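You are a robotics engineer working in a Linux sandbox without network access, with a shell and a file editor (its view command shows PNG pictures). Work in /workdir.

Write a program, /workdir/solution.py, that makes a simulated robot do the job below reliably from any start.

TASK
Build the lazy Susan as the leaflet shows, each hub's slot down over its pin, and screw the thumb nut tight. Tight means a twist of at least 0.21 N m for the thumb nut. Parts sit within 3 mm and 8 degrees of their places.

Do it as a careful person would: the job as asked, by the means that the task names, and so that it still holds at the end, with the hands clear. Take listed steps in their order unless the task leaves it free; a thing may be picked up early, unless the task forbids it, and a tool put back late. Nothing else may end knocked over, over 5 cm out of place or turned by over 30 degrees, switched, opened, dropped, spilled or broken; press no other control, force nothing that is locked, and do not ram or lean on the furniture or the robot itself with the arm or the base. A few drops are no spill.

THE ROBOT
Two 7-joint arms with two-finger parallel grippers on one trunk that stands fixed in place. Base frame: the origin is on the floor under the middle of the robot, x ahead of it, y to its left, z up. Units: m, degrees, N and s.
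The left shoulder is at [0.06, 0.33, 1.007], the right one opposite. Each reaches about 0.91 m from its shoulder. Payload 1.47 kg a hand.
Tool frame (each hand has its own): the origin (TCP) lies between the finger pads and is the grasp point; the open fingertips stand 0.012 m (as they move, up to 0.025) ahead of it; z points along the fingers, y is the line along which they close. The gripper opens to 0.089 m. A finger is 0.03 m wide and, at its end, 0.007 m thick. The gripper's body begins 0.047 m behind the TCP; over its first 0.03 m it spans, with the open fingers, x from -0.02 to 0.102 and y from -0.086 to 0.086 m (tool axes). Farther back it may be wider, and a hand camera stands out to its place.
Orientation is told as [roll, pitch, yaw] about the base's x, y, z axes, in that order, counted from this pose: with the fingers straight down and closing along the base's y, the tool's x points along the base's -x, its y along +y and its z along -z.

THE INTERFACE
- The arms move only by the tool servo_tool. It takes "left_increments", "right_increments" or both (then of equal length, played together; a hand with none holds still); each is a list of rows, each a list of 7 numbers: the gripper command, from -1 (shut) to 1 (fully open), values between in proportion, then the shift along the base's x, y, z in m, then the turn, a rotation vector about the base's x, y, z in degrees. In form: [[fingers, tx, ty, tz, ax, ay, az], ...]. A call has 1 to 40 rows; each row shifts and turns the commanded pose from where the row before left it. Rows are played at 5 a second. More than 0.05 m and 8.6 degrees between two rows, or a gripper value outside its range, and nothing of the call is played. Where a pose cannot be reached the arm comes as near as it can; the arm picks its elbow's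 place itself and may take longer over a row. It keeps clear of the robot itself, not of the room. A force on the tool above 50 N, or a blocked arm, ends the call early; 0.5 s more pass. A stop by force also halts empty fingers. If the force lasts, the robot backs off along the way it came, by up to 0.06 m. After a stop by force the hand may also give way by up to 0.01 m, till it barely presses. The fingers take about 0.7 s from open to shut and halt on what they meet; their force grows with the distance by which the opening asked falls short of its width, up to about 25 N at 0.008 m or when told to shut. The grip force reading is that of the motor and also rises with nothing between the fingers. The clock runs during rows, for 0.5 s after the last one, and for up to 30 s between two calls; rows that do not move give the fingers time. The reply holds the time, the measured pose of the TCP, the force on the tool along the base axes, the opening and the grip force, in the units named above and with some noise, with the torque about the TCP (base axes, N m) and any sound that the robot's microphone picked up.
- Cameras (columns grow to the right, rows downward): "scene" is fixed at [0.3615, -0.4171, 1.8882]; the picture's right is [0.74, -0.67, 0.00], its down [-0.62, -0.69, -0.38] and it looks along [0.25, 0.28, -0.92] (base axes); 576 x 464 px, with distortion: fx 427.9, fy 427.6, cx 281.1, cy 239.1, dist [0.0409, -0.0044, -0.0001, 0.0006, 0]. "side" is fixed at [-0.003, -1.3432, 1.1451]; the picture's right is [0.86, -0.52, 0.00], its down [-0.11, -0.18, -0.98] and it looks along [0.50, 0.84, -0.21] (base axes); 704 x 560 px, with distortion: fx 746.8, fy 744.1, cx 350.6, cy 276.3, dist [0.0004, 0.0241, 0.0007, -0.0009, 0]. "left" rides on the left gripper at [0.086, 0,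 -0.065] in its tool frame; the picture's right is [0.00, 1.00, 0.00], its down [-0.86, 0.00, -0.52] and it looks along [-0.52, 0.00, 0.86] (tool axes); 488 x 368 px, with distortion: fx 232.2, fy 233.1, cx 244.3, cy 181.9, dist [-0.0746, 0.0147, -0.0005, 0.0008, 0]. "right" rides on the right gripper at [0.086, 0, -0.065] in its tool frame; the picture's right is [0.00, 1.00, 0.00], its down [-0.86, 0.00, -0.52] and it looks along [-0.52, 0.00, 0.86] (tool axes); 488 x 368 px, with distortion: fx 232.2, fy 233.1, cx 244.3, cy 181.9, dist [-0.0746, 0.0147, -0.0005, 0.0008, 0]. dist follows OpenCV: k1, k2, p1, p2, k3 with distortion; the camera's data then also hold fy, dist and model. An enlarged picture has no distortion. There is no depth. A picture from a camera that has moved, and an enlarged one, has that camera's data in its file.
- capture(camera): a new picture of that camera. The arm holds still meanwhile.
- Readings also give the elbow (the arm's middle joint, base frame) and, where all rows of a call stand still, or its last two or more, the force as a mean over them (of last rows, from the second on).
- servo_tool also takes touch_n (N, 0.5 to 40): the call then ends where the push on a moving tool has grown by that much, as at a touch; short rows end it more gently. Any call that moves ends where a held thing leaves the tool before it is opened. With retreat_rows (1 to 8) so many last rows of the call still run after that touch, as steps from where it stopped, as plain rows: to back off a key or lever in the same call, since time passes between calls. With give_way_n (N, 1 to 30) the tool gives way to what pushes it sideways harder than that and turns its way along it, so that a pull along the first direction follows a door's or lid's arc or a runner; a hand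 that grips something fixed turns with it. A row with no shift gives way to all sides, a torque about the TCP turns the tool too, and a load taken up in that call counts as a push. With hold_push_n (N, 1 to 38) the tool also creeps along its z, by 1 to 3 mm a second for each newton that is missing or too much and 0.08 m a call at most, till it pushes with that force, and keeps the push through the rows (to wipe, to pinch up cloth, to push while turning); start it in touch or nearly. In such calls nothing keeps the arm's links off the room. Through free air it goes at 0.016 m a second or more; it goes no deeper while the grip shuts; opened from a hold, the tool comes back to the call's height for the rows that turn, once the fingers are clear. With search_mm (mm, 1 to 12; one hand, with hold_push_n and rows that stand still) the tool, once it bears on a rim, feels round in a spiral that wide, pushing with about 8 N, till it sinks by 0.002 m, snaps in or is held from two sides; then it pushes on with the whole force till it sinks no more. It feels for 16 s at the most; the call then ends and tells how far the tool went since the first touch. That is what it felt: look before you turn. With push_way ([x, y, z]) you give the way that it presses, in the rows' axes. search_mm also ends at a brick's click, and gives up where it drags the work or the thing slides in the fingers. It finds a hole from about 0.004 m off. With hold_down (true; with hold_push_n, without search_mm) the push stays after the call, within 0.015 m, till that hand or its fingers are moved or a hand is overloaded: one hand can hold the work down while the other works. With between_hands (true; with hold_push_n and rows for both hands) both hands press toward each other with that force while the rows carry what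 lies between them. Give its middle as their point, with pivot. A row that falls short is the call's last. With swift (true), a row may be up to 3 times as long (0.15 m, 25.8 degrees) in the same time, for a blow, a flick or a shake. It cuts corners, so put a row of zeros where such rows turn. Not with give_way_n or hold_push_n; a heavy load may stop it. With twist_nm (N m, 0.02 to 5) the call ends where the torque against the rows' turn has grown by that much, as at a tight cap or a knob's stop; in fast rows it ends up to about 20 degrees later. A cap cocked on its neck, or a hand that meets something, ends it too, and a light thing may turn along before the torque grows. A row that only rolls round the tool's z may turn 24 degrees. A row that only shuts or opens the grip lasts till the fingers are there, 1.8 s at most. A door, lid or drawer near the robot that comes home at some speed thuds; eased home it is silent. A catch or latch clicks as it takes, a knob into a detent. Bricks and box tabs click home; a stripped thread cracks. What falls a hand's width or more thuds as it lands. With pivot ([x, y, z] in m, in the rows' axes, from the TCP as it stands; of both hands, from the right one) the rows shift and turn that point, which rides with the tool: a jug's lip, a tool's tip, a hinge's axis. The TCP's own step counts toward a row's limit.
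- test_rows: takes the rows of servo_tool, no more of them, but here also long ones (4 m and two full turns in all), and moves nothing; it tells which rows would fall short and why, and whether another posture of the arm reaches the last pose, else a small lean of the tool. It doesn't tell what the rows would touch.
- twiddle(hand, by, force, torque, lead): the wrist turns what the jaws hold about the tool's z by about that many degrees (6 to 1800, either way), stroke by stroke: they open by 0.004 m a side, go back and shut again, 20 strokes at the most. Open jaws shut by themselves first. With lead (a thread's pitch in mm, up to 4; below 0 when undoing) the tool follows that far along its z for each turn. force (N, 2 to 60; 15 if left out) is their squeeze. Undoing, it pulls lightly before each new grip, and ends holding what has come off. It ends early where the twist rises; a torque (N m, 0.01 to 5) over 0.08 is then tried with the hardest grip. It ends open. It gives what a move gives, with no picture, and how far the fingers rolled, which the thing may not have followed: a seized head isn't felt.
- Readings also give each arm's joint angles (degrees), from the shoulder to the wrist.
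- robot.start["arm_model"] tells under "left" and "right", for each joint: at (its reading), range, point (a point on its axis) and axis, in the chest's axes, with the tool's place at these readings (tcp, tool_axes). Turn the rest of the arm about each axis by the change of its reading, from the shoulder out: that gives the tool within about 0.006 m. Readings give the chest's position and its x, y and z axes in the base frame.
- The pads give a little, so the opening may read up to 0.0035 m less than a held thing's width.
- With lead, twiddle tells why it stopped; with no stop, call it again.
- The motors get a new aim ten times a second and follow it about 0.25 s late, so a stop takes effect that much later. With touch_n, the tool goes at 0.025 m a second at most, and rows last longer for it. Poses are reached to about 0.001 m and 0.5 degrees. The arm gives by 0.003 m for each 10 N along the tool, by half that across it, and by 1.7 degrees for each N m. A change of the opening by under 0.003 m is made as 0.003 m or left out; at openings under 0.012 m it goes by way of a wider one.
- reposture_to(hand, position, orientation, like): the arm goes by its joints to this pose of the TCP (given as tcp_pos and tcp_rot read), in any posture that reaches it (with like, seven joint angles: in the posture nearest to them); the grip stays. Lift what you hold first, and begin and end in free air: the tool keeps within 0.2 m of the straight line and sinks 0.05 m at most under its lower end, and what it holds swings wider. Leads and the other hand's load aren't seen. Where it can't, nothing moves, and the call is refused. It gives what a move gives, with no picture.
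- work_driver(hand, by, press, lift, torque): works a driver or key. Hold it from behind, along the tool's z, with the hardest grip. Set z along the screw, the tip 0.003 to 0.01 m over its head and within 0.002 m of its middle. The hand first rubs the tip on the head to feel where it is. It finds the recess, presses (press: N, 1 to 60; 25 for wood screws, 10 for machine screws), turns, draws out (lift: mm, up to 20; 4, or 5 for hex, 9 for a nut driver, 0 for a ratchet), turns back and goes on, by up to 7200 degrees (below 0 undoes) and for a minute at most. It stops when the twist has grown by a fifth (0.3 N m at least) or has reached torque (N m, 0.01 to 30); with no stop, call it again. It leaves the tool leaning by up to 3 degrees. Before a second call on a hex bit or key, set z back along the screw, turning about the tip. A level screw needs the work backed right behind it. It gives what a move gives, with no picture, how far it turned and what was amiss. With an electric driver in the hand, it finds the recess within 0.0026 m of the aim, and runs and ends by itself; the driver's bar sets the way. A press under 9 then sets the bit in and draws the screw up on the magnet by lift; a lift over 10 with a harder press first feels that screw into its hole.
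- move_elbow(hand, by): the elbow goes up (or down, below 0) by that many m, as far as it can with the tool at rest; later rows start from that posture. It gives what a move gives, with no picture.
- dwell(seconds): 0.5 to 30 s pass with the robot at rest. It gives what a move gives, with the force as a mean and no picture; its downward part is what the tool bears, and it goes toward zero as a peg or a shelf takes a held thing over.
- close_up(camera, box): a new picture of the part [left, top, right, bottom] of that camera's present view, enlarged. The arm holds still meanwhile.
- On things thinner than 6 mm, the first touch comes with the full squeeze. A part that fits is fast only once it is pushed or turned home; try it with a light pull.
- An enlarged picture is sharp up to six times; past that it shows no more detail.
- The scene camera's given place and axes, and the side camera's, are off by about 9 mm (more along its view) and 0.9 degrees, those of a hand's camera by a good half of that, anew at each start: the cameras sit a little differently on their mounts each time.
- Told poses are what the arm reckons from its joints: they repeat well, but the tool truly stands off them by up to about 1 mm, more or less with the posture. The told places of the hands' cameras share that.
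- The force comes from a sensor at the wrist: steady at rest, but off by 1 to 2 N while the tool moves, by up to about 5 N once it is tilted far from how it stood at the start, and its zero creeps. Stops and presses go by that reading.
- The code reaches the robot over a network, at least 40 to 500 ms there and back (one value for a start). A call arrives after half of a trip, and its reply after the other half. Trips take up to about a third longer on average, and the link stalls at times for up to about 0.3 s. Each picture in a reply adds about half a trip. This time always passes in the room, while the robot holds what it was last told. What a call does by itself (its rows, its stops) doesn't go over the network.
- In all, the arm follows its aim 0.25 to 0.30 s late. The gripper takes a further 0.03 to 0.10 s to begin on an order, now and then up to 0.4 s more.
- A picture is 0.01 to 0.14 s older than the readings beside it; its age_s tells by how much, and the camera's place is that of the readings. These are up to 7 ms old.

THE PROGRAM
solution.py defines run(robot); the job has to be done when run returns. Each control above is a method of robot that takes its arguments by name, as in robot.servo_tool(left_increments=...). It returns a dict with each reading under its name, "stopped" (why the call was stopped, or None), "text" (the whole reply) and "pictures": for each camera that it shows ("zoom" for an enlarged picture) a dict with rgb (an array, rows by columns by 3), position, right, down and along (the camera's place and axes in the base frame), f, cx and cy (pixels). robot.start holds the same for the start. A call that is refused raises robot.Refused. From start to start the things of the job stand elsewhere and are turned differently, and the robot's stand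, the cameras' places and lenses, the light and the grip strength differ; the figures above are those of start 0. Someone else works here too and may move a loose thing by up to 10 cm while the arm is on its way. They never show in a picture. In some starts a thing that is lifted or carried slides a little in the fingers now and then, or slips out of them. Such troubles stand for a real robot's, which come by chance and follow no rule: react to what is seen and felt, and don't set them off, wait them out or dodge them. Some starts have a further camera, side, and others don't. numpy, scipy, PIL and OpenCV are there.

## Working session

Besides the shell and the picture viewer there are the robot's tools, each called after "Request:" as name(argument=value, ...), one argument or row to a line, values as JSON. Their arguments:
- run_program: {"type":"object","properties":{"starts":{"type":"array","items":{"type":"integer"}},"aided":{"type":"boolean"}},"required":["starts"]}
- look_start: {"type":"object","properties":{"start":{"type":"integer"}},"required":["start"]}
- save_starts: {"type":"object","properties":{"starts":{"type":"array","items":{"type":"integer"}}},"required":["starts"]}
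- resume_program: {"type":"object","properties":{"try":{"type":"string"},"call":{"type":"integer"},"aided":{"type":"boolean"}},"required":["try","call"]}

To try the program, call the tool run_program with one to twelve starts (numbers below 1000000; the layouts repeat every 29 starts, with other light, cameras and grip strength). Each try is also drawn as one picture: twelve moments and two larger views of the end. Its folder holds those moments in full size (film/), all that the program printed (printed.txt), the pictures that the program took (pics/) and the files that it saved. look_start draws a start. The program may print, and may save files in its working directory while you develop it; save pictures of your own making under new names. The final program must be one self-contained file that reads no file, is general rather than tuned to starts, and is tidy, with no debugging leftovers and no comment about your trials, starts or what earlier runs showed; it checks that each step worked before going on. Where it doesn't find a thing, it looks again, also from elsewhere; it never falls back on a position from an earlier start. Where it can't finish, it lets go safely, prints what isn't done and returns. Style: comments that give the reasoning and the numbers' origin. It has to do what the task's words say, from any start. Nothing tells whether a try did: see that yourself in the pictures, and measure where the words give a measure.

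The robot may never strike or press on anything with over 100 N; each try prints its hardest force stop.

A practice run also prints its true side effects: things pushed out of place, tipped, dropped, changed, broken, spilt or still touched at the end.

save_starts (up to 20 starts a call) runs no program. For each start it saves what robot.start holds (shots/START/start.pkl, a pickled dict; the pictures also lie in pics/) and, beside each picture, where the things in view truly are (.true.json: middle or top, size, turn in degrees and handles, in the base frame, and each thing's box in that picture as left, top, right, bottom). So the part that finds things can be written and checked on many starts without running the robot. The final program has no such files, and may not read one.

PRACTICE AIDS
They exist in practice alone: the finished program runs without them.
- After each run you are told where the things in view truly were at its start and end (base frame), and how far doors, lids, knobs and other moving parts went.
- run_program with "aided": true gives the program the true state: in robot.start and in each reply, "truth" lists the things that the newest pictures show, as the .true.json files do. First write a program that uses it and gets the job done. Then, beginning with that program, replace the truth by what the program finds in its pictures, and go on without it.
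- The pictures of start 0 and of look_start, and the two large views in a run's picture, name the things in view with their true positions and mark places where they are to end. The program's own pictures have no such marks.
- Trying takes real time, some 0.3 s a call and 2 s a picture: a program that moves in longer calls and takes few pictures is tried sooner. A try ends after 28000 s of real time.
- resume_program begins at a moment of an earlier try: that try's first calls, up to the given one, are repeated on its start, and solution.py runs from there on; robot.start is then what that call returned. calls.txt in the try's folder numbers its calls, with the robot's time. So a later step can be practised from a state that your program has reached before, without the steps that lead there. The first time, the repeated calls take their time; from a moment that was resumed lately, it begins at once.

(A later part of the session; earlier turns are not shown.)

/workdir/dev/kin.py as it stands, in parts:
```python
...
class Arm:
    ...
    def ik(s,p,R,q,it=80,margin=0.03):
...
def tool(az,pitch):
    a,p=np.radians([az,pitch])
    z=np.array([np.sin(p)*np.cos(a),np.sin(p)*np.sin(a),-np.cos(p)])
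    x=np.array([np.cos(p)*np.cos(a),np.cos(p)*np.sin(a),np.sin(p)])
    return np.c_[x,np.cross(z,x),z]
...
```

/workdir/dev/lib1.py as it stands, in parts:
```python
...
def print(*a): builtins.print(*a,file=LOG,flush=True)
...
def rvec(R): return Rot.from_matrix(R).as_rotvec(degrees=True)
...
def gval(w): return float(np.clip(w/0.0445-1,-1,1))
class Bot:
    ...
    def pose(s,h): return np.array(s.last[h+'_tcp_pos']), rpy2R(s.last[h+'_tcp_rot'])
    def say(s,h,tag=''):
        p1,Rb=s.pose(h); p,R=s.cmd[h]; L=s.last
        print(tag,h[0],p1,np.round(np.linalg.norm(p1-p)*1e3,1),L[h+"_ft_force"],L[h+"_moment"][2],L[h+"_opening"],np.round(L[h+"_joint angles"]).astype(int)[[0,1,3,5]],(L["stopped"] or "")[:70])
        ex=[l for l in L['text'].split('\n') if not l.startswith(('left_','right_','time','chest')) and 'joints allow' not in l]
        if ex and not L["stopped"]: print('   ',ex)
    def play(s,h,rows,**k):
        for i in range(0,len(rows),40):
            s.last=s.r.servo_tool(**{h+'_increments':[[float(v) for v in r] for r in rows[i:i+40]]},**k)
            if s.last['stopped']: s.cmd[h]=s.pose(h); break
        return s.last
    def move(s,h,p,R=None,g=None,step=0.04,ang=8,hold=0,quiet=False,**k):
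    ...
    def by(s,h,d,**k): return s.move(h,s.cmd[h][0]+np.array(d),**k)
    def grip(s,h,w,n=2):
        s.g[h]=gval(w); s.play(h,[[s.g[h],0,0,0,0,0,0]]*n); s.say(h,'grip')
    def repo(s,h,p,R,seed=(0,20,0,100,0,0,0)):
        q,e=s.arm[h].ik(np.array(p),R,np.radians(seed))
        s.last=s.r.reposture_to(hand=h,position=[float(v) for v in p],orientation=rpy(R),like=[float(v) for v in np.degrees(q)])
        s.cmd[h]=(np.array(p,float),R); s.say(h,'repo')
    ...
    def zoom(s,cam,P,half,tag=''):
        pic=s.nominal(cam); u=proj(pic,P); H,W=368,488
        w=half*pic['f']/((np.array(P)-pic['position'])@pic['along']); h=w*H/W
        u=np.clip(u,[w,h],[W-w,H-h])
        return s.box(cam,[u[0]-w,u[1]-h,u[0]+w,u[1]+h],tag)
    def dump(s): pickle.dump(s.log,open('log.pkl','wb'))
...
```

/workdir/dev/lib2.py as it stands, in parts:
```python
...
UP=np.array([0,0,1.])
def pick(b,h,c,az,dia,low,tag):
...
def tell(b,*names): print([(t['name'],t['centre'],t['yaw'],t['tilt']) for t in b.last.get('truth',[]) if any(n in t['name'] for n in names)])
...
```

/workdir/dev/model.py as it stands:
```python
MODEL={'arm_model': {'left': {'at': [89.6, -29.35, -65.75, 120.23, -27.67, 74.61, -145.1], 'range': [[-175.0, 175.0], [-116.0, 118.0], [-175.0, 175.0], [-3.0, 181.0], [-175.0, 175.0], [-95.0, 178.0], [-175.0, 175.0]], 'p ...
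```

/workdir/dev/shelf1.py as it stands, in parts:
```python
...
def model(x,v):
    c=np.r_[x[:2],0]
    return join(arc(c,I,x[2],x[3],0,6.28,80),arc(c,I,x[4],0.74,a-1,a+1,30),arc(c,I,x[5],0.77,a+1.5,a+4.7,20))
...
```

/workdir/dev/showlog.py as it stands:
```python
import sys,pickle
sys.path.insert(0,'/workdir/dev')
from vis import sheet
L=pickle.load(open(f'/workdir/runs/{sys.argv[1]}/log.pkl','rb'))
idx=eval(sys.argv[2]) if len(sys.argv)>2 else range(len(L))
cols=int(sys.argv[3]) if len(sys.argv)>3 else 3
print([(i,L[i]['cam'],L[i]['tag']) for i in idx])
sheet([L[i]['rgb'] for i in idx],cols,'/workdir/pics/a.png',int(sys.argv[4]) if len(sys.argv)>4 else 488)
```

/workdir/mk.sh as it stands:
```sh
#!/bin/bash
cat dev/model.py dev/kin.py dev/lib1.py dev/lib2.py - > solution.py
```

Request:
resume_program(
  try="012_start7",
  call=82,
  aided=true,
)

```text
start 7: the program ran to its end; ended at 151 s after 19 calls; force stops 0; side effects: none; picture: runs/022_start7/film.png
truly, at the start (base frame, m): carousel base middle [0.737, -0.105, 0.761], turned -92.0 degrees; carousel pole middle [0.558, -0.1, 0.759], turned 5.0 degrees; shelf pin middle [0.703, 0.054, 0.757], turned -76.0 degrees; shelf hub middle [0.569, 0.124, 0.751], turned -102.0 degrees; bearing ring middle [0.56, 0.191, 0.744], turned -76.0 degrees; carousel shelf middle [0.755, 0.225, 0.755], turned -90.0 degrees; shelf collar middle [0.582, 0.265, 0.747], turned -96.0 degrees; shelf pin middle [0.674, -0.264, 0.757], turned -82.0 degrees; shelf hub middle [0.57, -0.314, 0.751], turned -103.0 degrees; bearing ring middle [0.595, -0.383, 0.744], turned -70.0 degrees; carousel shelf middle [0.784, -0.453, 0.755], turned -81.0 degrees; shelf collar middle [0.542, -0.489, 0.747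], turned -88.0 degrees; pivot plate middle [0.574, 0.392, 0.746], turned -112.0 degrees; thumb nut middle [0.581, -0.59, 0.747], turned -67.0 degrees; pole rest middle [0.559, -0.099, 0.749], turned -85.0 degrees; pin rest middle [0.674, -0.263, 0.748], turned -82.0 degrees
truly, at the end (base frame, m): carousel base middle [0.737, -0.105, 0.761], turned -92.0 degrees; carousel pole middle [0.737, -0.105, 0.892], turned 88.0 degrees; shelf pin middle [0.703, 0.054, 0.757], turned -76.0 degrees; shelf hub middle [0.569, 0.124, 0.751], turned -102.0 degrees; bearing ring middle [0.56, 0.191, 0.744], turned -76.0 degrees; carousel shelf middle [0.755, 0.225, 0.755], turned -90.0 degrees; shelf pin middle [0.737, -0.105, 0.802], turned -92.0 degrees; shelf hub middle [0.57, -0.314, 0.751], turned -103.0 degrees; bearing ring middle [0.595, -0.383, 0.744], turned -70.0 degrees; carousel shelf middle [0.784, -0.453, 0.755], turned -81.0 degrees; shelf collar middle [0.542, -0.489, 0.747], turned -88.0 degrees; pivot plate middle [0.574, 0.392, 0.746], turned -112.0 degrees; thumb nut middle [0.581, -0.59, 0.747], turned -67.0 degrees; pin rest middle [0.703, 0.054, 0.748], turned -76.0 degrees; pole rest middle [0.558, -0.099, 0.749], turned -85.0 degrees; pin rest middle [0.674, -0.264, 0.748], turned -82.0 degrees
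```

```bash
cd /workdir; r=$(ls runs|tail -1); cut -c1-190 runs/$r/log.txt | sed "s/('shelf pin', \[0.703, 0.054, 0.757\], -76.0, 90), //"; tail -1 runs/$r/calls.txt; python3 dev/showlog.py $r "range(len(L))" 6 270
```

```text
 r [ 0.6549 -0.1014  0.8037] 0.8 [-0.2, 0.0, -0.7] 0.01 0.0199 [ 11  57 110 -67] 
 r [ 0.6753 -0.1029  0.8043] 0.4 [-0.1, -0.2, -0.3] 0.03 0.0199 [ 12  58 106 -64] 
grip r [ 0.6753 -0.1028  0.8044] 0.4 [0.0, 0.0, -0.3] 0.04 0.0059 [ 12  58 106 -64] 
[('shelf pin', [0.715, -0.104, 0.8], -91.0, 95)]
 r [ 0.6757 -0.1027  0.8086] 0.3 [-0.2, 0.1, -0.6] -0.04 0.0059 [ 10  56 106 -59] 
[('shelf pin', [0.715, -0.104, 0.802], -92.0, 90)]
 r [ 0.6789 -0.1027  0.8083] 0.5 [-0.1, -0.4, -0.3] 0.02 0.0059 [ 10  56 105 -59] 
 r [ 0.6821 -0.1031  0.8086] 0.3 [-0.1, -0.1, -0.2] 0.0 0.0059 [ 10  56 104 -58] 
 r [ 0.6854 -0.1031  0.8085] 0.3 [0.0, -0.4, -0.3] 0.02 0.0059 [ 11  56 104 -58] 
 r [ 0.6885 -0.1035  0.8085] 0.5 [-0.2, -0.2, -0.2] 0.02 0.0059 [ 11  56 103 -57] 
 r [ 0.6919 -0.1034  0.8088] 0.2 [-0.2, -0.1, -0.3] 0.0 0.0059 [ 11  57 102 -57] 
 r [ 0.6949 -0.1036  0.8088] 0.3 [-0.2, -0.1, -0.2] 0.01 0.0059 [ 11  57 102 -56] 
 r [ 0.6981 -0.1046  0.8093] 1.3 [0.0, 0.3, -0.3] 0.03 0.0059 [ 11  57 101 -56] 
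grip r [ 0.6981 -0.1046  0.8093] 1.3 [-0.2, -0.1, 0.0] 0.02 0.016 [ 11  57 101 -56] 
 r [ 0.6577 -0.1032  0.8087] 1.3 [0.0, -0.7, -0.4] 0.08 0.016 [ 10  54 110 -61] 
[('carousel base', [0.737, -0.105, 0.761], -92.0, 0), ('shelf pin', [0.737, -0.105, 0.802], -92.0, 90)]
101 150.6 s close_up
[(0, 'left', 'obs'), (1, 'left', 'obs'), (2, 'left', 'obs'), (3, 'left', 'obs'), (4, 'right', 'own'), (5, 'right', 'own')]
```

View /workdir/pics/a.png

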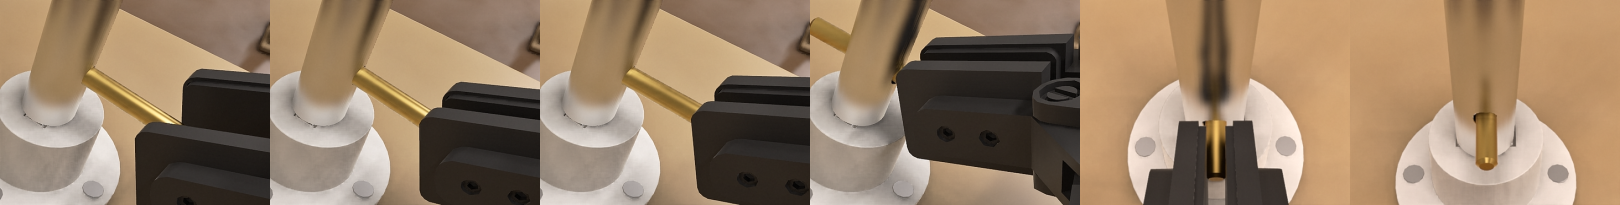

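```bash
cd /workdir; ./mk.sh <<'E'
def run(robot):
    b=Bot(robot); h='right'
    S=np.array([0.7374,-0.1052]); b.cmd['left']=(b.pose('left')[0],tool(-50,62))
    b.repo(h,[0.55,-0.5,0.92],tool(-25,60),seed=(-10,35,0,120,0,-40,0))
    rel=pick(b,h,[0.581,-0.590,0.7475],-25,0.032,0.7435,'nut')
    b.move(h,[0.66,-0.45,0.95]); b.move(h,[0.72,-0.3,1.08],tool(40,60))
    az=70; R=tool(az,60); top=np.r_[S,1.0275+0.0075]
    b.move(h,top-R@rel+UP*0.02,R); b.move(h,top-R@rel+UP*0.004,step=0.01,hold=2)
    b.zoom(h,top,0.04,'hover'); b.zoom('left',top-UP*0.01,0.04,'obs')
    b.move(h,top-R@rel-UP*0.006,step=0.001,touch_n=2); b.by(h,[0,0,0],hold=3)
    b.zoom('left',top-UP*0.01,0.04,'obs')
    z=(b.pose(h)[0]+R@rel)[2]; print('z',z)
    for k in range(6):
        c=np.r_[S,z-0.0003*(k+1)]
        for a in np.linspace(70,-2,10)[1:].reshape(3,3):
            rows=[]
            for x in a:
                p0,Ra=b.cmd[h]; Rn=tool(x,60); pn=c-Rn@rel; rows.append([-1,*(pn-p0),*rvec(Rn@Ra.T)]); b.cmd[h]=(pn,Rn)
            b.play(h,rows+[[-1,0,0,0,0,0,0]]*2,twist_nm=0.25); b.say(h,'turn')
        b.grip(h,0.04); b.zoom('left',top-UP*0.01,0.04,'obs'); tell(b,'nut')
        rows=[]
        for x in np.linspace(-2,70,10)[1:]:
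            p0,Ra=b.cmd[h]; Rn=tool(x,60); pn=c-Rn@rel; rows.append([b.g[h],*(pn-p0),*rvec(Rn@Ra.T)]); b.cmd[h]=(pn,Rn)
        b.play(h,rows); b.grip(h,0)
    b.dump()
E
```

```text
(no output)
```

Request:
resume_program(
  try="020_start7",
  call=368,
  aided=true,
)

```text
start 7: the program ran to its end; ended at 644 s after 62 calls; force stops 0; side effects: carousel nut is still touched; picture: runs/023_start7/film.png
truly, at the start (base frame, m): carousel base middle [0.737, -0.105, 0.761], turned -92.0 degrees; carousel pole middle [0.558, -0.1, 0.759], turned 5.0 degrees; shelf pin middle [0.703, 0.054, 0.757], turned -76.0 degrees; shelf hub middle [0.569, 0.124, 0.751], turned -102.0 degrees; bearing ring middle [0.56, 0.191, 0.744], turned -76.0 degrees; carousel shelf middle [0.755, 0.225, 0.755], turned -90.0 degrees; shelf collar middle [0.582, 0.265, 0.747], turned -96.0 degrees; shelf pin middle [0.674, -0.264, 0.757], turned -82.0 degrees; shelf hub middle [0.57, -0.314, 0.751], turned -103.0 degrees; bearing ring middle [0.595, -0.383, 0.744], turned -70.0 degrees; carousel shelf middle [0.784, -0.453, 0.755], turned -81.0 degrees; shelf collar middle [0.542, -0.489, 0.747], turned -88.0 degrees; pivot plate middle [0.574, 0.392, 0.746], turned -112.0 degrees; thumb nut middle [0.581, -0.59, 0.747], turned -67.0 degrees; pole rest middle [0.559, -0.099, 0.749], turned -85.0 degrees; pin rest middle [0.674, -0.263, 0.748], turned -82.0 degrees
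truly, at the end (base frame, m): carousel base middle [0.737, -0.106, 0.761], turned -92.0 degrees; carousel pole middle [0.737, -0.105, 0.893], turned 86.0 degrees; shelf pin middle [0.698, 0.004, 0.828], turned 112.0 degrees; shelf hub middle [0.76, -0.008, 0.847], turned 14.0 degrees; carousel shelf middle [0.737, -0.105, 0.886], turned -114.0 degrees; shelf collar middle [0.737, -0.105, 0.907], turned -125.0 degrees; carousel shelf middle [0.737, -0.106, 0.841], turned -61.0 degrees; shelf collar middle [0.738, -0.105, 0.863], turned -61.0 degrees; pivot plate middle [0.736, -0.105, 1.013], turned -144.0 degrees; thumb nut middle [0.737, -0.105, 1.033], turned -43.0 degrees; pin rest middle [0.702, 0.055, 0.748], turned -75.0 degrees; pole rest middle [0.558, -0.099, 0.749], turned -85.0 degrees; pin rest middle [0.674, -0.264, 0.748], turned -82.0 degrees
```

```bash
cd /workdir; r=$(ls runs|tail -1); cut -c1-160 runs/$r/log.txt | tail -n +8 | grep -v "^grip r.* 0.0[34][0-9]* \[" ; tail -1 runs/$r/calls.txt; python3 dev/showlog.py $r "[1,3,4,5,6,7,9,12]" 4 400
```

```text
    ['stops so far: 1']
 r [ 0.5696 -0.5847  0.7687] 0.3 [0.4, -0.2, -0.3] -0.01 0.0484 [-21  47 135 -61] 
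    ['stops so far: 1']
    ['stops so far: 1']
 r [ 0.57   -0.5851  0.8084] 0.4 [0.4, -0.2, -0.4] -0.01 0.0311 [-21  39 138 -57] 
    ['stops so far: 1']
 r [ 0.6597 -0.4498  0.9497] 0.5 [0.4, -0.2, -0.4] -0.04 0.0311 [ 12  19 131 -32] 
    ['stops so far: 1']
 r [ 0.7197 -0.2996  1.0792] 0.9 [0.3, 0.0, -0.3] 0.03 0.0311 [-73  68 106  29] 
    ['stops so far: 1']
 r [ 0.7337 -0.1172  1.0758] 0.7 [0.4, -0.4, -0.4] 0.07 0.0311 [-44  78  83  48] 
    ['stops so far: 1']
 r [ 0.7331 -0.1168  1.0591] 1.1 [0.2, 0.0, -0.1] 0.02 0.0311 [-45  79  85  47] 
    ['stops so far: 1']
 r [ 0.7329 -0.1164  1.0576] 0.0 [0.3, 0.1, 0.8] 0.03 0.0311 [-45  79  85  47] stopped in row 6 (right hand): the force on the tool changed by as muc
 r [ 0.733  -0.1165  1.0576] 0.1 [0.1, 0.1, 0.3] 0.0 0.0311 [-45  79  85  47] 
    ['stops so far: 1']
z 1.0364216748987802
turn r [ 0.7293 -0.1145  1.0562] 1.3 [0.1, -0.4, -2.1] 0.02 0.0311 [-50  60 101  18] 
    ['stops so far: 1']
turn r [ 0.7266 -0.1104  1.0559] 1.7 [0.5, 0.4, -4.2] 0.06 0.0311 [-31  28 101   3] 
    ['stops so far: 1']
turn r [ 0.7255 -0.1053  1.0556] 1.9 [0.5, 0.3, -7.1] 0.02 0.0311 [-17  22 100  30] 
    ['stops so far: 1']
    ['stops so far: 1']
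[('thumb nut', [0.738, -0.105, 1.034], -45.0, 0)]
    ['stops so far: 1']
turn r [ 0.7294 -0.1144  1.0573] 0.8 [1.2, -0.3, 0.0] 0.03 0.0316 [-50  59 101  18] 
    ['stops so far: 1']
turn r [ 0.7258 -0.1098  1.0567] 0.3 [0.3, 0.2, 0.3] 0.07 0.0316 [-26  26 101   1] 
    ['stops so far: 1']
turn r [ 0.7258 -0.1047  1.0565] 1.0 [0.5, -0.3, 0.1] 0.06 0.0316 [-12  21 100  28] 
    ['stops so far: 1']
    ['stops so far: 1']
[('thumb nut', [0.738, -0.105, 1.034], -115.0, 0)]
    ['stops so far: 1']
turn r [ 0.7294 -0.1148  1.0571] 1.0 [0.7, 0.3, 0.6] 0.04 0.0316 [-50  59 101  17] 
    ['stops so far: 1']
turn r [ 0.7257 -0.1096  1.0562] 0.6 [0.6, 0.6, 0.3] 0.09 0.0316 [-20  24 102  -2] 
    ['stops so far: 1']
turn r [ 0.7252 -0.1054  1.0562] 0.8 [1.0, 0.3, -0.6] 0.05 0.0316 [ -5  19 101  25] 
    ['stops so far: 1']
    ['stops so far: 1']
[('thumb nut', [0.738, -0.105, 1.033], 172.0, 0)]
    ['stops so far: 1']
turn r [ 0.729  -0.1141  1.0566] 0.4 [0.4, 0.1, 0.6] 0.08 0.0311 [-50  59 101  17] 
    ['stops so far: 1']
turn r [ 0.7266 -0.1099  1.0561] 0.8 [0.4, 0.5, 0.9] 0.03 0.0311 [-19  23 102  -3] 
    ['stops so far: 1']
turn r [ 0.7253 -0.1048  1.0561] 0.5 [0.6, -0.2, 0.0] 0.06 0.0311 [ -2  19 101  24] 
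    ['stops so far: 1']
    ['stops so far: 1']
[('thumb nut', [0.737, -0.105, 1.033], 101.0, 0)]
    ['stops so far: 1']
turn r [ 0.7291 -0.1143  1.0564] 0.5 [0.4, 0.3, 1.0] 0.05 0.0319 [-50  58 101  16] 
    ['stops so far: 1']
turn r [ 0.7263 -0.1098  1.0558] 0.6 [0.5, 0.0, 1.7] 0.09 0.0319 [-18  23 102  -3] 
    ['stops so far: 1']
turn r [ 0.7258 -0.1051  1.0555] 1.1 [0.7, 0.4, -0.3] 0.07 0.0319 [  0  18 101  23] 
    ['stops so far: 1']
    ['stops so far: 1']
[('thumb nut', [0.737, -0.106, 1.033], 29.0, 0)]
    ['stops so far: 1']
turn r [ 0.7287 -0.1145  1.0563] 0.6 [0.8, 0.0, 0.1] 0.07 0.0311 [-50  58 101  16] 
    ['stops so far: 1']
turn r [ 0.7257 -0.1098  1.0554] 0.4 [0.7, -0.1, 0.3] 0.11 0.0311 [-16  23 102  -4] 
    ['stops so far: 1']
turn r [ 0.7252 -0.105   1.055 ] 0.9 [1.1, 0.6, -0.5] 0.07 0.0311 [  0  18 101  23] 
    ['stops so far: 1']
    ['stops so far: 1']
[('thumb nut', [0.737, -0.106, 1.033], -43.0, 0)]
    ['stops so far: 1']
430 643.6 s servo_tool
[(1, 'right', 'nutfar'), (3, 'right', 'nutheld'), (4, 'right', 'hover'), (5, 'left', 'obs'), (6, 'left', 'obs'), (7, 'left', 'obs'), (9, 'left', 'obs'), (12, 'left', 'obs')]
```

View /workdir/pics/a.png

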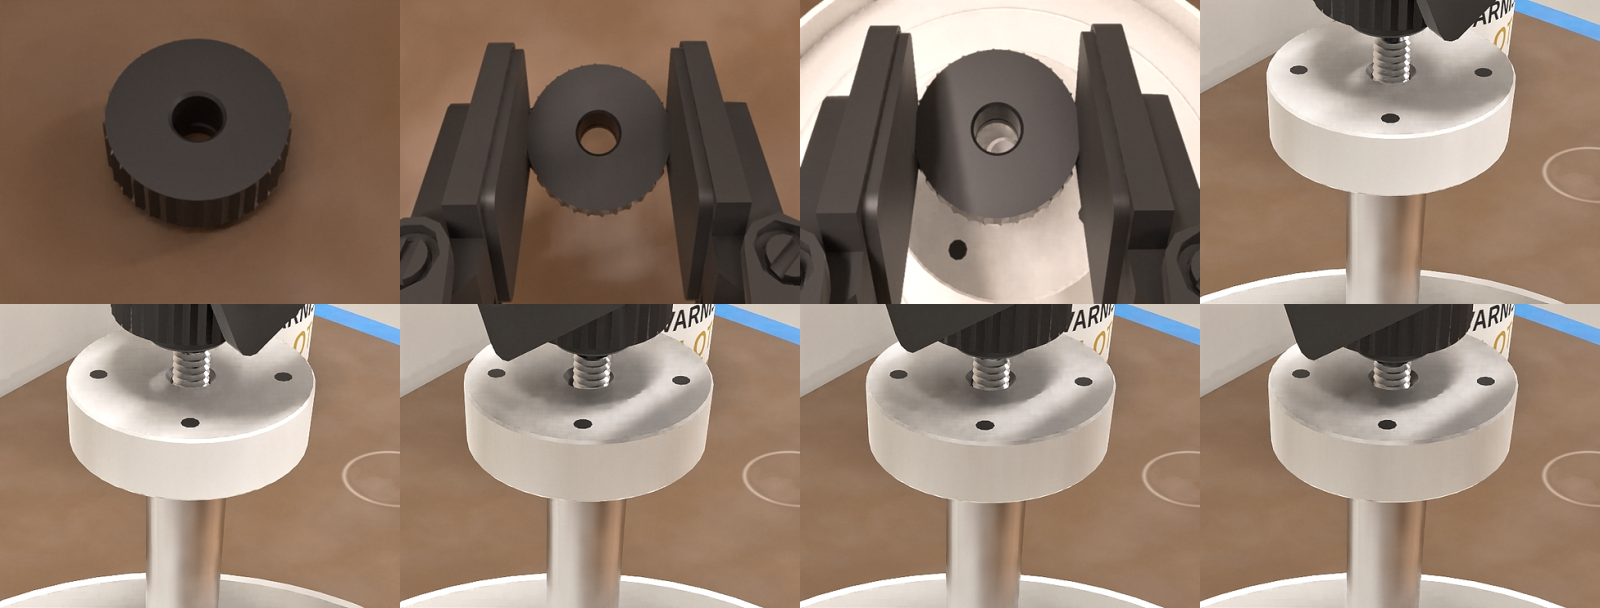

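```bash
cd /workdir; sed -i "s/ and 'joints allow' not in l\]/ and 'joints allow' not in l and 'stops so far' not in l]/" dev/lib1.py; ./mk.sh <<'E'
def run(robot):
    b=Bot(robot); h='right'
    S=np.array([0.7374,-0.1055]); b.cmd[h]=(b.pose(h)[0],tool(70,60))
    rel=tool(0,60).T@[0.0121,0,-0.0212]; z=1.0340
    def arc(a0,a1,n,g):
        rows=[]
        for x in np.linspace(a0,a1,n+1)[1:]:
            p0,Ra=b.cmd[h]; Rn=tool(x,60); pn=np.r_[S,z]-Rn@rel; rows.append([g,*(pn-p0),*rvec(Rn@Ra.T)]); b.cmd[h]=(pn,Rn)
        return rows
    go=gval(0.04); b.grip(h,0.04); b.play(h,arc(70,58,2,go))
    for k in range(40):
        b.g[h]=-1; b.play(h,[[-1,0,0,0,0,0,0]])
        b.play(h,arc(58,-22,10,-1),twist_nm=0.12); b.say(h,'turn%d'%k)
        if b.last['stopped']: break
        z-=0.00125*80/360
        b.play(h,[[go,0,0,0,0,0,0]]+arc(-22,58,10,go))
    b.zoom('left',np.r_[S,1.02],0.04,'obs'); tell(b,'nut','base','el pole')
    R=b.pose(h)[1]; a=np.degrees(np.arctan2(R[1,2],R[0,2])); print(a)
    for k in range(25):
        b.play(h,arc(a,a-2,1,-1)+[[-1,0,0,0,0,0,0]]*4); a-=2; print(a,b.last[h+'_moment'],b.last[h+'_ft_force'],b.last[h+'_tcp_rot'])
        if b.last[h+'_moment'][2]>0.42: break
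    b.grip(h,0.04); b.zoom('left',np.r_[S,1.02],0.04,'obs'); tell(b,'nut','base','el pole')
    b.dump()
E
```

```text
(no output)
```

Request:
resume_program(
  try="023_start7",
  call=430,
  aided=true,
)

```text
start 7: the program ran to its end; ended at 700 s after 32 calls; force stops 0; side effects: none; picture: runs/024_start7/film.png
truly, at the start (base frame, m): carousel base middle [0.737, -0.105, 0.761], turned -92.0 degrees; carousel pole middle [0.558, -0.1, 0.759], turned 5.0 degrees; shelf pin middle [0.703, 0.054, 0.757], turned -76.0 degrees; shelf hub middle [0.569, 0.124, 0.751], turned -102.0 degrees; bearing ring middle [0.56, 0.191, 0.744], turned -76.0 degrees; carousel shelf middle [0.755, 0.225, 0.755], turned -90.0 degrees; shelf collar middle [0.582, 0.265, 0.747], turned -96.0 degrees; shelf pin middle [0.674, -0.264, 0.757], turned -82.0 degrees; shelf hub middle [0.57, -0.314, 0.751], turned -103.0 degrees; bearing ring middle [0.595, -0.383, 0.744], turned -70.0 degrees; carousel shelf middle [0.784, -0.453, 0.755], turned -81.0 degrees; shelf collar middle [0.542, -0.489, 0.747], turned -88.0 degrees; pivot plate middle [0.574, 0.392, 0.746], turned -112.0 degrees; thumb nut middle [0.581, -0.59, 0.747], turned -67.0 degrees; pole rest middle [0.559, -0.099, 0.749], turned -85.0 degrees; pin rest middle [0.674, -0.263, 0.748], turned -82.0 degrees
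truly, at the end (base frame, m): carousel base middle [0.737, -0.106, 0.761], turned -92.0 degrees; carousel pole middle [0.737, -0.106, 0.892], turned 86.0 degrees; shelf pin middle [0.698, 0.004, 0.828], turned 112.0 degrees; carousel shelf middle [0.737, -0.106, 0.885], turned -113.0 degrees; shelf collar middle [0.737, -0.105, 0.907], turned -124.0 degrees; carousel shelf middle [0.738, -0.106, 0.841], turned -61.0 degrees; pivot plate middle [0.737, -0.106, 1.013], turned -140.0 degrees; thumb nut middle [0.737, -0.106, 1.032], turned -127.0 degrees; pin rest middle [0.702, 0.055, 0.748], turned -75.0 degrees; pole rest middle [0.558, -0.099, 0.749], turned -85.0 degrees; pin rest middle [0.674, -0.264, 0.748], turned -82.0 degrees
```

```bash
cd /workdir; r=$(ls runs|tail -1); cut -c1-200 runs/$r/log.txt | awk 'NR<4 || NR>22' ; tail -1 runs/$r/calls.txt; cat runs/$r/printed.txt | tail -3 | cut -c1-300
```

```text
grip r [ 0.7331 -0.117   1.0548] 0.0 [0.1, -0.1, 0.1] 0.03 0.0395 [-45  77  85  45] 
turn0 r [ 0.7268 -0.1091  1.0542] 0.0 [0.7, -0.2, 1.3] 0.05 0.0311 [-20  24 103  -4] stopped in row 5 (right hand): the torque grew by the amount asked; th
[('carousel base', [0.737, -0.106, 0.761], -92.0, 0), ('carousel pole', [0.737, -0.105, 0.893], 87.0, 0), ('thumb nut', [0.737, -0.104, 1.032], -77.0, 0)]
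-13.515238474069037 [0.08, 0.13, 0.08] [0.2, -0.2, -4.3] [-0.6, 59.8, 166.3]
-15.515238474069037 [0.28, -0.13, 0.11] [0.9, 0.2, -4.6] [-0.2, 59.9, 164.6]
-17.515238474069037 [0.08, -0.06, 0.07] [0.6, -0.1, -4.6] [-0.5, 59.8, 162.2]
-19.515238474069037 [0.28, -0.02, 0.1] [0.6, 0.4, -4.7] [-0.3, 59.7, 160.4]
-21.515238474069037 [0.19, -0.07, 0.07] [0.8, 0.2, -4.5] [-0.4, 59.8, 158.1]
-23.515238474069037 [0.09, 0.02, 0.04] [0.7, -0.1, -4.4] [-0.5, 59.7, 156.1]
-25.515238474069037 [0.26, -0.1, 0.05] [1.0, 0.7, -4.8] [-0.4, 59.7, 154.3]
grip r [ 0.7266 -0.1007  1.0528] 2.4 [0.4, -0.4, 0.0] 0.03 0.04 [11 26 90 56] 
[('carousel base', [0.737, -0.106, 0.761], -92.0, 0), ('carousel pole', [0.737, -0.106, 0.892], 86.0, 0), ('thumb nut', [0.737, -0.106, 1.032], -127.0, 0)]
462 699.3 s close_up
```

```bash
cd /workdir; ./mk.sh <<'E'
def run(robot):
    b=Bot(robot); h='right'
    S=np.array([0.7374,-0.1055]); b.cmd[h]=(b.pose(h)[0],tool(70,60))
    P=82; rel=np.array([-0.015,0,0.012])-tool(0,P).T@[0,0,0.0015]; z=1.033
    def arc(a0,a1,n,g):
        rows=[]
        for x in np.linspace(a0,a1,n+1)[1:]:
            p0,Ra=b.cmd[h]; Rn=tool(x,P); pn=np.r_[S,z]-Rn@rel; rows.append([g,*(pn-p0),*rvec(Rn@Ra.T)]); b.cmd[h]=(pn,Rn)
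        return rows
    go=gval(0.042); b.grip(h,0.042); b.move(h,np.r_[S,z]-tool(55,P)@rel,tool(55,P))
    for k in range(40):
        b.g[h]=-1; b.play(h,[[-1,0,0,0,0,0,0]])
        b.play(h,arc(55,-25,16,-1),twist_nm=0.2); b.say(h,'turn%d'%k)
        if b.last['stopped']: break
        z-=0.00125*80/360
        b.play(h,[[go,0,0,0,0,0,0]]+arc(-25,55,10,go))
    b.by(h,[0,0,0],hold=4)
    b.zoom('left',np.r_[S,1.02],0.04,'obs'); tell(b,'nut','base','el pole')
    R=b.pose(h)[1]; a=np.degrees(np.arctan2(R[1,2],R[0,2])); print(a)
    for k in range(12):
        b.play(h,arc(a,a-2,1,-1)+[[-1,0,0,0,0,0,0]]*4); a-=2; print(a,b.last[h+'_moment'],b.last[h+'_ft_force'],b.last[h+'_tcp_rot'])
        if b.last[h+'_moment'][2]>0.5: break
    b.grip(h,0.04); b.zoom('left',np.r_[S,1.02],0.04,'obs'); tell(b,'nut','base','el pole')
    b.dump()
E
```

```text
(no output)
```

Request:
resume_program(
  try="023_start7",
  call=430,
  aided=true,
)

```text
start 7: the program ran to its end; ended at 676 s after 20 calls; force stops 0; side effects: none; picture: runs/025_start7/film.png
truly, at the start (base frame, m): carousel base middle [0.737, -0.105, 0.761], turned -92.0 degrees; carousel pole middle [0.558, -0.1, 0.759], turned 5.0 degrees; shelf pin middle [0.703, 0.054, 0.757], turned -76.0 degrees; shelf hub middle [0.569, 0.124, 0.751], turned -102.0 degrees; bearing ring middle [0.56, 0.191, 0.744], turned -76.0 degrees; carousel shelf middle [0.755, 0.225, 0.755], turned -90.0 degrees; shelf collar middle [0.582, 0.265, 0.747], turned -96.0 degrees; shelf pin middle [0.674, -0.264, 0.757], turned -82.0 degrees; shelf hub middle [0.57, -0.314, 0.751], turned -103.0 degrees; bearing ring middle [0.595, -0.383, 0.744], turned -70.0 degrees; carousel shelf middle [0.784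, -0.453, 0.755], turned -81.0 degrees; shelf collar middle [0.542, -0.489, 0.747], turned -88.0 degrees; pivot plate middle [0.574, 0.392, 0.746], turned -112.0 degrees; thumb nut middle [0.581, -0.59, 0.747], turned -67.0 degrees; pole rest middle [0.559, -0.099, 0.749], turned -85.0 degrees; pin rest middle [0.674, -0.263, 0.748], turned -82.0 degrees
truly, at the end (base frame, m): carousel base middle [0.737, -0.106, 0.761], turned -92.0 degrees; carousel pole middle [0.737, -0.106, 0.892], turned 86.0 degrees; shelf pin middle [0.697, 0.003, 0.828], turned 112.0 degrees; carousel shelf middle [0.737, -0.105, 0.885], turned -113.0 degrees; shelf collar middle [0.737, -0.105, 0.907], turned -124.0 degrees; carousel shelf middle [0.738, -0.106, 0.841], turned -61.0 degrees; pivot plate middle [0.737, -0.105, 1.013], turned -139.0 degrees; thumb nut middle [0.737, -0.105, 1.032], turned -93.0 degrees; pin rest middle [0.702, 0.055, 0.748], turned -75.0 degrees; pole rest middle [0.558, -0.099, 0.749], turned -85.0 degrees; pin rest middle [0.674, -0.264, 0.748], turned -82.0 degrees
```

```bash
cd /workdir; r=$(ls runs|tail -1); cut -c1-200 runs/$r/log.txt | awk 'NR<5 || NR>20' ; tail -1 runs/$r/calls.txt; cat runs/$r/printed.txt | tail -3 | cut -c1-300
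```

```text
grip r [ 0.7331 -0.117   1.0548] 0.0 [0.2, -0.2, 0.0] 0.04 0.0417 [-45  77  85  45] 
 r [ 0.7324 -0.1131  1.0511] 0.8 [0.3, -0.3, 0.1] 0.07 0.0417 [-51  84 104   5] 
turn0 r [ 0.7298 -0.11    1.0511] 0.0 [0.4, -0.3, 0.9] 0.02 0.0311 [-50  98 107  33] stopped in row 7 (right hand): the torque grew by the amount asked; th
 r [ 0.7299 -0.1101  1.0511] 0.1 [0.4, -0.2, 0.2] 0.05 0.0311 [-50  98 107  33] 
450 675.6 s close_up
```

```bash
cd /workdir; r=$(ls runs|tail -1); cut -c1-200 runs/$r/log.txt | tail -n +5 | head -9; ./mk.sh <<'E'
def run(robot):
    b=Bot(robot); h='right'
    S=np.array([0.7374,-0.1055]); b.cmd[h]=(b.pose(h)[0],tool(70,60))
    P=82; rel=np.array([-0.015,0,0.012])-tool(0,P).T@[0,0,0.0015]; z=1.033
    def arc(a0,a1,n,g):
        rows=[]
        for x in np.linspace(a0,a1,n+1)[1:]:
            p0,Ra=b.cmd[h]; Rn=tool(x,P); pn=np.r_[S,z]-Rn@rel; rows.append([g,*(pn-p0),*rvec(Rn@Ra.T)]); b.cmd[h]=(pn,Rn)
        return rows
    go=gval(0.042); b.grip(h,0.042); b.by(h,[-0.02,-0.1,0.03]); b.repo(h,np.r_[S,z]-tool(15,P)@rel+[-0.08,-0.03,0.02],tool(15,P),seed=(20,30,0,110,0,-30,0))
    b.move(h,np.r_[S,z]-tool(15,P)@rel); b.play(h,arc(15,50,5,go)); print(b.last[h+'_joint angles'])
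    for k in range(45):
        b.g[h]=-1; b.play(h,[[-1,0,0,0,0,0,0]])
        b.play(h,arc(50,-20,14,-1),twist_nm=0.2); b.say(h,'turn%d'%k); print(np.round(b.last[h+'_joint angles']))
        if b.last['stopped']:
            b.by(h,[0,0,0],hold=4)
            if b.last[h+'_moment'][2]>0.15: break
        z-=0.00125*70/360
        R=b.pose(h)[1]; a=np.degrees(np.arctan2(R[1,2],R[0,2]))
        b.play(h,[[go,0,0,0,0,0,0]]+arc(a,50,9,go))
    b.zoom('left',np.r_[S,1.02],0.04,'obs'); tell(b,'nut','base','el pole')
    R=b.pose(h)[1]; a=np.degrees(np.arctan2(R[1,2],R[0,2])); print(a)
    for k in range(12):
        b.play(h,arc(a,a-2,1,-1)+[[-1,0,0,0,0,0,0]]*4); a-=2; print(a,b.last[h+'_moment'],b.last[h+'_ft_force'],b.last[h+'_tcp_rot'])
        if b.last[h+'_moment'][2]>0.5: break
    b.grip(h,0.04); b.zoom('left',np.r_[S,1.02],0.04,'obs'); tell(b,'nut','base','el pole')
    b.dump()
E
```

```text
[('carousel base', [0.737, -0.106, 0.761], -92.0, 0), ('carousel pole', [0.737, -0.105, 0.893], 88.0, 0), ('thumb nut', [0.736, -0.104, 1.032], -69.0, 0)]
29.28879704915497
27.28879704915497 [0.01, -0.1, 0.07] [0.8, -0.2, 0.0] [0.4, 81.9, -152.1]
25.28879704915497 [0.0, -0.06, 0.09] [0.7, -0.5, 0.1] [0.5, 81.9, -154.3]
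23.28879704915497 [0.01, -0.05, 0.1] [0.5, -0.5, 0.3] [0.1, 81.9, -156.3]
21.28879704915497 [-0.05, -0.09, 0.08] [0.7, -0.5, 0.0] [0.9, 81.9, -157.4]
19.28879704915497 [0.01, -0.07, 0.1] [0.5, -0.4, 0.1] [0.7, 81.9, -159.9]
17.28879704915497 [0.01, -0.1, 0.13] [0.8, -0.5, 0.2] [0.5, 82.0, -162.2]
15.288797049154969 [-0.01, -0.08, 0.08] [0.6, -0.4, 0.1] [0.1, 82.0, -164.4]
```

Request:
resume_program(
  try="023_start7",
  call=430,
  aided=true,
)

```text
start 7: the program ran to its end; ended at 963 s after 137 calls; force stops 0; side effects: none; picture: runs/026_start7/film.png
truly, at the start (base frame, m): carousel base middle [0.737, -0.105, 0.761], turned -92.0 degrees; carousel pole middle [0.558, -0.1, 0.759], turned 5.0 degrees; shelf pin middle [0.703, 0.054, 0.757], turned -76.0 degrees; shelf hub middle [0.569, 0.124, 0.751], turned -102.0 degrees; bearing ring middle [0.56, 0.191, 0.744], turned -76.0 degrees; carousel shelf middle [0.755, 0.225, 0.755], turned -90.0 degrees; shelf collar middle [0.582, 0.265, 0.747], turned -96.0 degrees; shelf pin middle [0.674, -0.264, 0.757], turned -82.0 degrees; shelf hub middle [0.57, -0.314, 0.751], turned -103.0 degrees; bearing ring middle [0.595, -0.383, 0.744], turned -70.0 degrees; carousel shelf middle [0.784, -0.453, 0.755], turned -81.0 degrees; shelf collar middle [0.542, -0.489, 0.747], turned -88.0 degrees; pivot plate middle [0.574, 0.392, 0.746], turned -112.0 degrees; thumb nut middle [0.581, -0.59, 0.747], turned -67.0 degrees; pole rest middle [0.559, -0.099, 0.749], turned -85.0 degrees; pin rest middle [0.674, -0.263, 0.748], turned -82.0 degrees
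truly, at the end (base frame, m): carousel base middle [0.736, -0.106, 0.761], turned -92.0 degrees; carousel pole middle [0.737, -0.106, 0.893], turned 85.0 degrees; shelf pin middle [0.704, 0.006, 0.828], turned 107.0 degrees; carousel shelf middle [0.737, -0.106, 0.885], turned -115.0 degrees; shelf collar middle [0.737, -0.105, 0.907], turned -125.0 degrees; carousel shelf middle [0.737, -0.106, 0.841], turned -63.0 degrees; pivot plate middle [0.736, -0.105, 1.013], turned 172.0 degrees; thumb nut middle [0.737, -0.105, 1.029], turned 103.0 degrees; pin rest middle [0.702, 0.055, 0.748], turned -75.0 degrees; pole rest middle [0.558, -0.099, 0.749], turned -85.0 degrees; pin rest middle [0.674, -0.264, 0.748], turned -82.0 degrees
```

```bash
cd /workdir; r=$(ls runs|tail -1); cut -c1-130 runs/$r/log.txt | awk 'NR>3 && NR<12'; grep -c stopped runs/$r/log.txt;  cut -c1-200 runs/$r/log.txt | tail -24 ; tail -1 runs/$r/calls.txt; cat runs/$r/printed.txt | tail -3 | cut -c1-300
```

```text
 r [ 0.7282 -0.108   1.0513] 0.4 [0.4, -0.4, 0.1] 0.06 0.0417 [ 71  71 112 -54] 
[37.7, 71.9, -79.1, 78.2, -27.5, -86.7, 84.0]
turn0 r [ 0.7293 -0.1127  1.0507] 0.0 [0.4, -1.3, 0.0] 0.07 0.0308 [ 55  70 100 -74] stopped in row 6 (right hand): the torque gre
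[ 55.  70. -85. 100. -24. -74.  84.]
 r [ 0.7296 -0.1113  1.0509] 1.4 [0.4, -0.4, 0.0] 0.05 0.0308 [ 55  70 100 -74] 
turn1 r [ 0.7276 -0.1057  1.0503] 0.0 [0.5, -0.2, 0.9] 0.04 0.0316 [ 71  70 112 -54] stopped in row 8 (right hand): the torque gre
[ 71.  70. -89. 112. -22. -54.  85.]
 r [ 0.728  -0.1062  1.0503] 0.6 [0.4, -0.3, 0.1] 0.07 0.0316 [ 71  70 112 -54] 
28
[ 62.  50. -66. 112. -21. -54.  56.]
 r [ 0.7289 -0.1086  1.0443] 0.7 [0.6, -1.0, -0.1] 0.13 0.0308 [ 62  50 112 -54] 
turn28 r [ 0.7281 -0.1087  1.0435] 0.0 [0.0, -0.8, -0.1] 0.01 0.0308 [ 64  50 114 -51] stopped in row 8 (right hand): the torque grew by the amount asked; th
[ 64.  50. -66. 114. -16. -51.  54.]
 r [ 0.7285 -0.1095  1.0436] 0.9 [0.5, -0.7, -0.2] 0.14 0.0308 [ 64  49 114 -51] 
turn29 r [ 0.7292 -0.1102  1.0437] 0.0 [-0.4, -1.3, 0.7] 0.01 0.0308 [ 58  47 111 -55] stopped in row 8 (right hand): the torque grew by the amount asked; th
[ 58.  47. -62. 111. -22. -55.  54.]
 r [ 0.7297 -0.1096  1.0436] 0.8 [0.4, -1.1, 0.1] 0.16 0.0308 [ 58  47 111 -55] 
[('carousel base', [0.736, -0.106, 0.761], -92.0, 0), ('carousel pole', [0.737, -0.106, 0.892], 89.0, 0), ('thumb nut', [0.737, -0.106, 1.029], 127.0, 0)]
22.59793414219641
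20.59793414219641 [-0.04, -0.14, 0.13] [1.0, -1.0, 0.0] [1.8, 82.0, -157.7]
18.59793414219641 [-0.22, -0.27, 0.15] [1.2, -1.8, -0.1] [0.7, 81.9, -160.7]
16.59793414219641 [-0.02, -0.06, 0.13] [0.7, -0.8, 0.2] [1.1, 81.9, -162.3]
14.597934142196411 [-0.1, -0.16, 0.12] [0.9, -1.1, -0.1] [1.8, 82.0, -163.5]
12.597934142196411 [-0.24, -0.1, 0.14] [0.6, -1.8, -0.1] [0.7, 82.0, -166.8]
10.597934142196411 [-0.02, -0.06, 0.15] [0.7, -0.9, 0.0] [1.1, 81.9, -168.3]
8.597934142196411 [-0.13, -0.17, 0.16] [1.0, -1.3, -1.6] [1.6, 81.9, -169.7]
6.5979341421964115 [-0.23, -0.06, 0.14] [0.6, -1.6, -0.3] [1.0, 81.8, -172.3]
4.5979341421964115 [-0.24, -0.13, 0.12] [1.0, -1.4, -4.1] [0.7, 81.9, -174.5]
2.5979341421964115 [-0.01, -0.05, 0.15] [0.6, -0.7, -1.7] [0.6, 81.8, -176.9]
0.5979341421964115 [-0.04, -0.1, 0.15] [0.8, -0.9, -1.4] [0.8, 81.8, -178.3]
-1.4020658578035885 [-0.14, -0.07, 0.13] [0.5, -1.2, -1.1] [0.2, 81.7, 178.8]
grip r [ 0.7277 -0.1052  1.0437] 0.3 [0.7, -0.7, 0.1] 0.1 0.0395 [ 80  58 115 -28] 
[('carousel base', [0.736, -0.106, 0.761], -92.0, 0), ('carousel pole', [0.737, -0.106, 0.893], 85.0, 0), ('thumb nut', [0.737, -0.105, 1.029], 103.0, 0)]
567 962.8 s close_up
```

```bash
cd /workdir; for r in runs/01[2-9]* runs/02*; do echo $r $(stat -c %y $r/solution.py | cut -c12-19) $(stat -c %y $r/film.png | cut -c12-19) $(stat -c %w $r | cut -c12-19) $(tail -1 $r/calls.txt); done; cut -c1-130 runs/026_start7/log.txt | head -4; head -c 600 runs/026_start7/printed.txt
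```

```text
runs/012_start7 12:05:16 00:00:00 12:05:16 82 126.1 s close_up
runs/013_start7 12:08:27 00:00:00 12:08:27 116 174.3 s close_up
runs/014_start7 12:11:36 00:00:00 12:11:36 89 134.2 s close_up
runs/015_start7 12:12:55 00:00:00 12:12:55 102 147.5 s close_up
runs/016_start7 12:14:14 00:00:00 12:14:14 112 165.5 s servo_tool
runs/017_start7 12:17:22 00:00:00 12:17:22 209 302.4 s servo_tool
runs/018_start7 12:24:12 00:00:00 12:24:12 233 329.0 s capture
runs/019_start7 12:30:48 00:00:00 12:30:48 225 325.8 s close_up
runs/020_start7 12:32:48 00:00:00 12:32:48 368 537.2 s close_up
runs/021_start7 12:46:09 00:00:00 12:46:09 75 178.8 s servo_tool
runs/022_start7 12:50:40 00:00:00 12:50:40 101 150.6 s close_up
runs/023_start7 12:52:34 00:00:00 12:52:34 430 643.6 s servo_tool
runs/024_start7 13:09:34 00:00:00 13:09:34 462 699.3 s close_up
runs/025_start7 13:23:24 00:00:00 13:23:24 450 675.6 s close_up
runs/026_start7 13:26:52 00:00:00 13:26:52 567 962.8 s close_up
grip r [ 0.7331 -0.117   1.0548] 0.0 [0.2, -0.2, 0.0] 0.04 0.0417 [-45  77  85  45] 
 r [ 0.7139 -0.2164  1.0847] 1.0 [0.3, -0.1, -0.1] 0.05 0.0417 [-57  78  87  55] 
repo r [ 0.6482 -0.1382  1.0709] 0.3 [0.3, -0.3, -0.1] 0.06 0.0417 [ 82  69 130 -62] 
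 r [ 0.7282 -0.108   1.0513] 0.4 [0.4, -0.4, 0.1] 0.06 0.0417 [ 71  71 112 -54] 
```

```bash
cd /workdir; for r in runs/01[2-9]* runs/02*; do echo $r $(stat -c %w $r | cut -c12-19) $(stat -c %z $r/log.txt | cut -c12-19) $(stat -c %z $r/film.png | cut -c12-19) ; done; python3 - <<'E'
exec(open('dev/model.py').read()); exec(open('dev/kin.py').read())
np.set_printoptions(precision=0,suppress=True)
A=Arm(MODEL,'right')
p=np.array([0.6482,-0.1382,1.0709]); R=tool(15,82)
q,e=A.ik(p,R,np.radians([20,30,0,110,0,-30,0])); print(np.degrees(q),e)
for P in(60,70,82):
  print(P)
  for az in(-25,-10,5,20,35,50,65):
    R=tool(az,P); p=np.array([0.737,-0.105,1.033])-R@[-0.015,0,0.012]
    q,e=A.ik(p,R,np.radians([20,30,0,110,0,-30,0])); print(az,np.degrees(q),round(e,4))
E
```

```text
runs/012_start7 12:05:16 12:06:19 12:06:30
runs/013_start7 12:08:27 12:09:58 12:10:12
runs/014_start7 12:11:36 12:11:45 12:11:57
runs/015_start7 12:12:55 12:13:22 12:13:34
runs/016_start7 12:14:14 12:15:15 12:15:28
runs/017_start7 12:17:22 12:22:01 12:22:24
runs/018_start7 12:24:12 12:29:19 12:29:41
runs/019_start7 12:30:48 12:31:26 12:31:55
runs/020_start7 12:32:48 12:40:58 12:41:31
runs/021_start7 12:46:09 12:49:32 12:49:48
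runs/022_start7 12:50:40 12:51:22 12:51:35
runs/023_start7 12:52:34 13:07:07 13:08:37
runs/024_start7 13:09:34 13:21:42 13:22:17
runs/025_start7 13:23:24 13:25:27 13:25:55
runs/026_start7 13:26:52 13:47:41 13:48:26
[ 25.  13.  -4. 135.   7. -50.  -3.] 1.5700536016931287e-06
60
-25 [ 83.  77. -94.  91.  54.  37.  27.] 0.0001
-10 [ 85.  62. -82.  99.  62.  19.   1.] 0.0
5 [ 68.  31. -50. 106.  42.  -3. -14.] 0.0
20 [ 11.  19.   7. 110.  -6.  -9.   2.] 0.0
35 [-38.  37.  60. 104. -50.   1.  14.] 0.0
50 [-48.  67.  86.  97. -61.  23.  -7.] 0.0
65 [-45.  79.  96.  88. -52.  41. -32.] 0.0
70
-25 [ 42.  63. -15.  32. 124. -60. -97.] 0.0002
-10 [ 58.  42. -33.  79. 112. -30. -76.] 0.0001
5 [ 51.  27. -26. 109.  43. -25. -21.] 0.0
20 [ 15.  22.   3. 115.  -5. -27.   3.] 0.0001
35 [-21.  31.  32. 105. -55. -23.  27.] 0.0001
50 [ -18.   45.   28.   72. -115.  -36.   80.] 0.0
65 [  2.  70. -21.  21. -92. -72.  98.] 0.0154
82
-25 [ 54.  60. -31.  57. 112. -52. -70.] 0.0
-10 [ 58.  43. -30.  95.  71. -41. -33.] 0.0
5 [ 40.  31. -15. 112.  31. -45. -12.] 0.0
20 [ 16.  28.   2. 116.  -4. -46.   1.] 0.0001
35 [ -7.  33.  17. 109. -39. -44.  16.] 0.0001
50 [-22.  46.  30.  88. -81. -41.  41.] 0.0001
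65 [ -12.   66.   26.   42. -116.  -59.   78.] 0.0
```

```bash
cd /workdir; ./mk.sh <<'E'
def run(robot):
    b=Bot(robot); h='right'
    S=np.array([0.7372,-0.1057]); b.cmd[h]=b.pose(h)
    P=82; rel=np.array([-0.015,0,0.012])-tool(0,P).T@[0,0,0.0005]; z=1.029
    def arc(a0,a1,n,g):
        rows=[]
        for x in np.linspace(a0,a1,n+1)[1:]:
            p0,Ra=b.cmd[h]; Rn=tool(x,P); pn=np.r_[S,z]-Rn@rel; rows.append([g,*(pn-p0),*rvec(Rn@Ra.T)]); b.cmd[h]=(pn,Rn)
        return rows
    def J(t): print(t,b.last['time'],np.round(b.last[h+'_joint angles']).astype(int),b.last[h+'_moment'],b.last[h+'_ft_force'],b.last[h+'_tcp_rot'],b.last['stopped'] or '')
    go=gval(0.042); b.play(h,arc(0,18,3,go)); J('a')
    b.last=robot.move_elbow(hand=h,by=0.3); J('elbow'); print(b.last['text'][:200]); b.cmd[h]=b.pose(h)
    b.play(h,arc(18,50,4,go)); J('open')
    Z=lambda g,n:[[g,0,0,0,0,0,0]]*n
    for k in range(14):
        b.play(h,Z(-1,1)+arc(50,-15,8,-1)+Z(-1,4)); J('turn%d'%k); m1=b.last[h+'_moment'][2]
        if m1>0.3: break
        z-=0.00125*65/360
        b.play(h,Z(go,1)+arc(-15,50,8,go)+Z(go,1))
    b.zoom('left',np.r_[S,1.02],0.04,'obs'); tell(b,'nut','base','el pole')
    b.play(h,Z(go,5)); J('open')
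    b.zoom('left',np.r_[S,1.02],0.04,'obs'); tell(b,'nut','base','el pole')
    b.dump()
E
```

```text
(no output)
```

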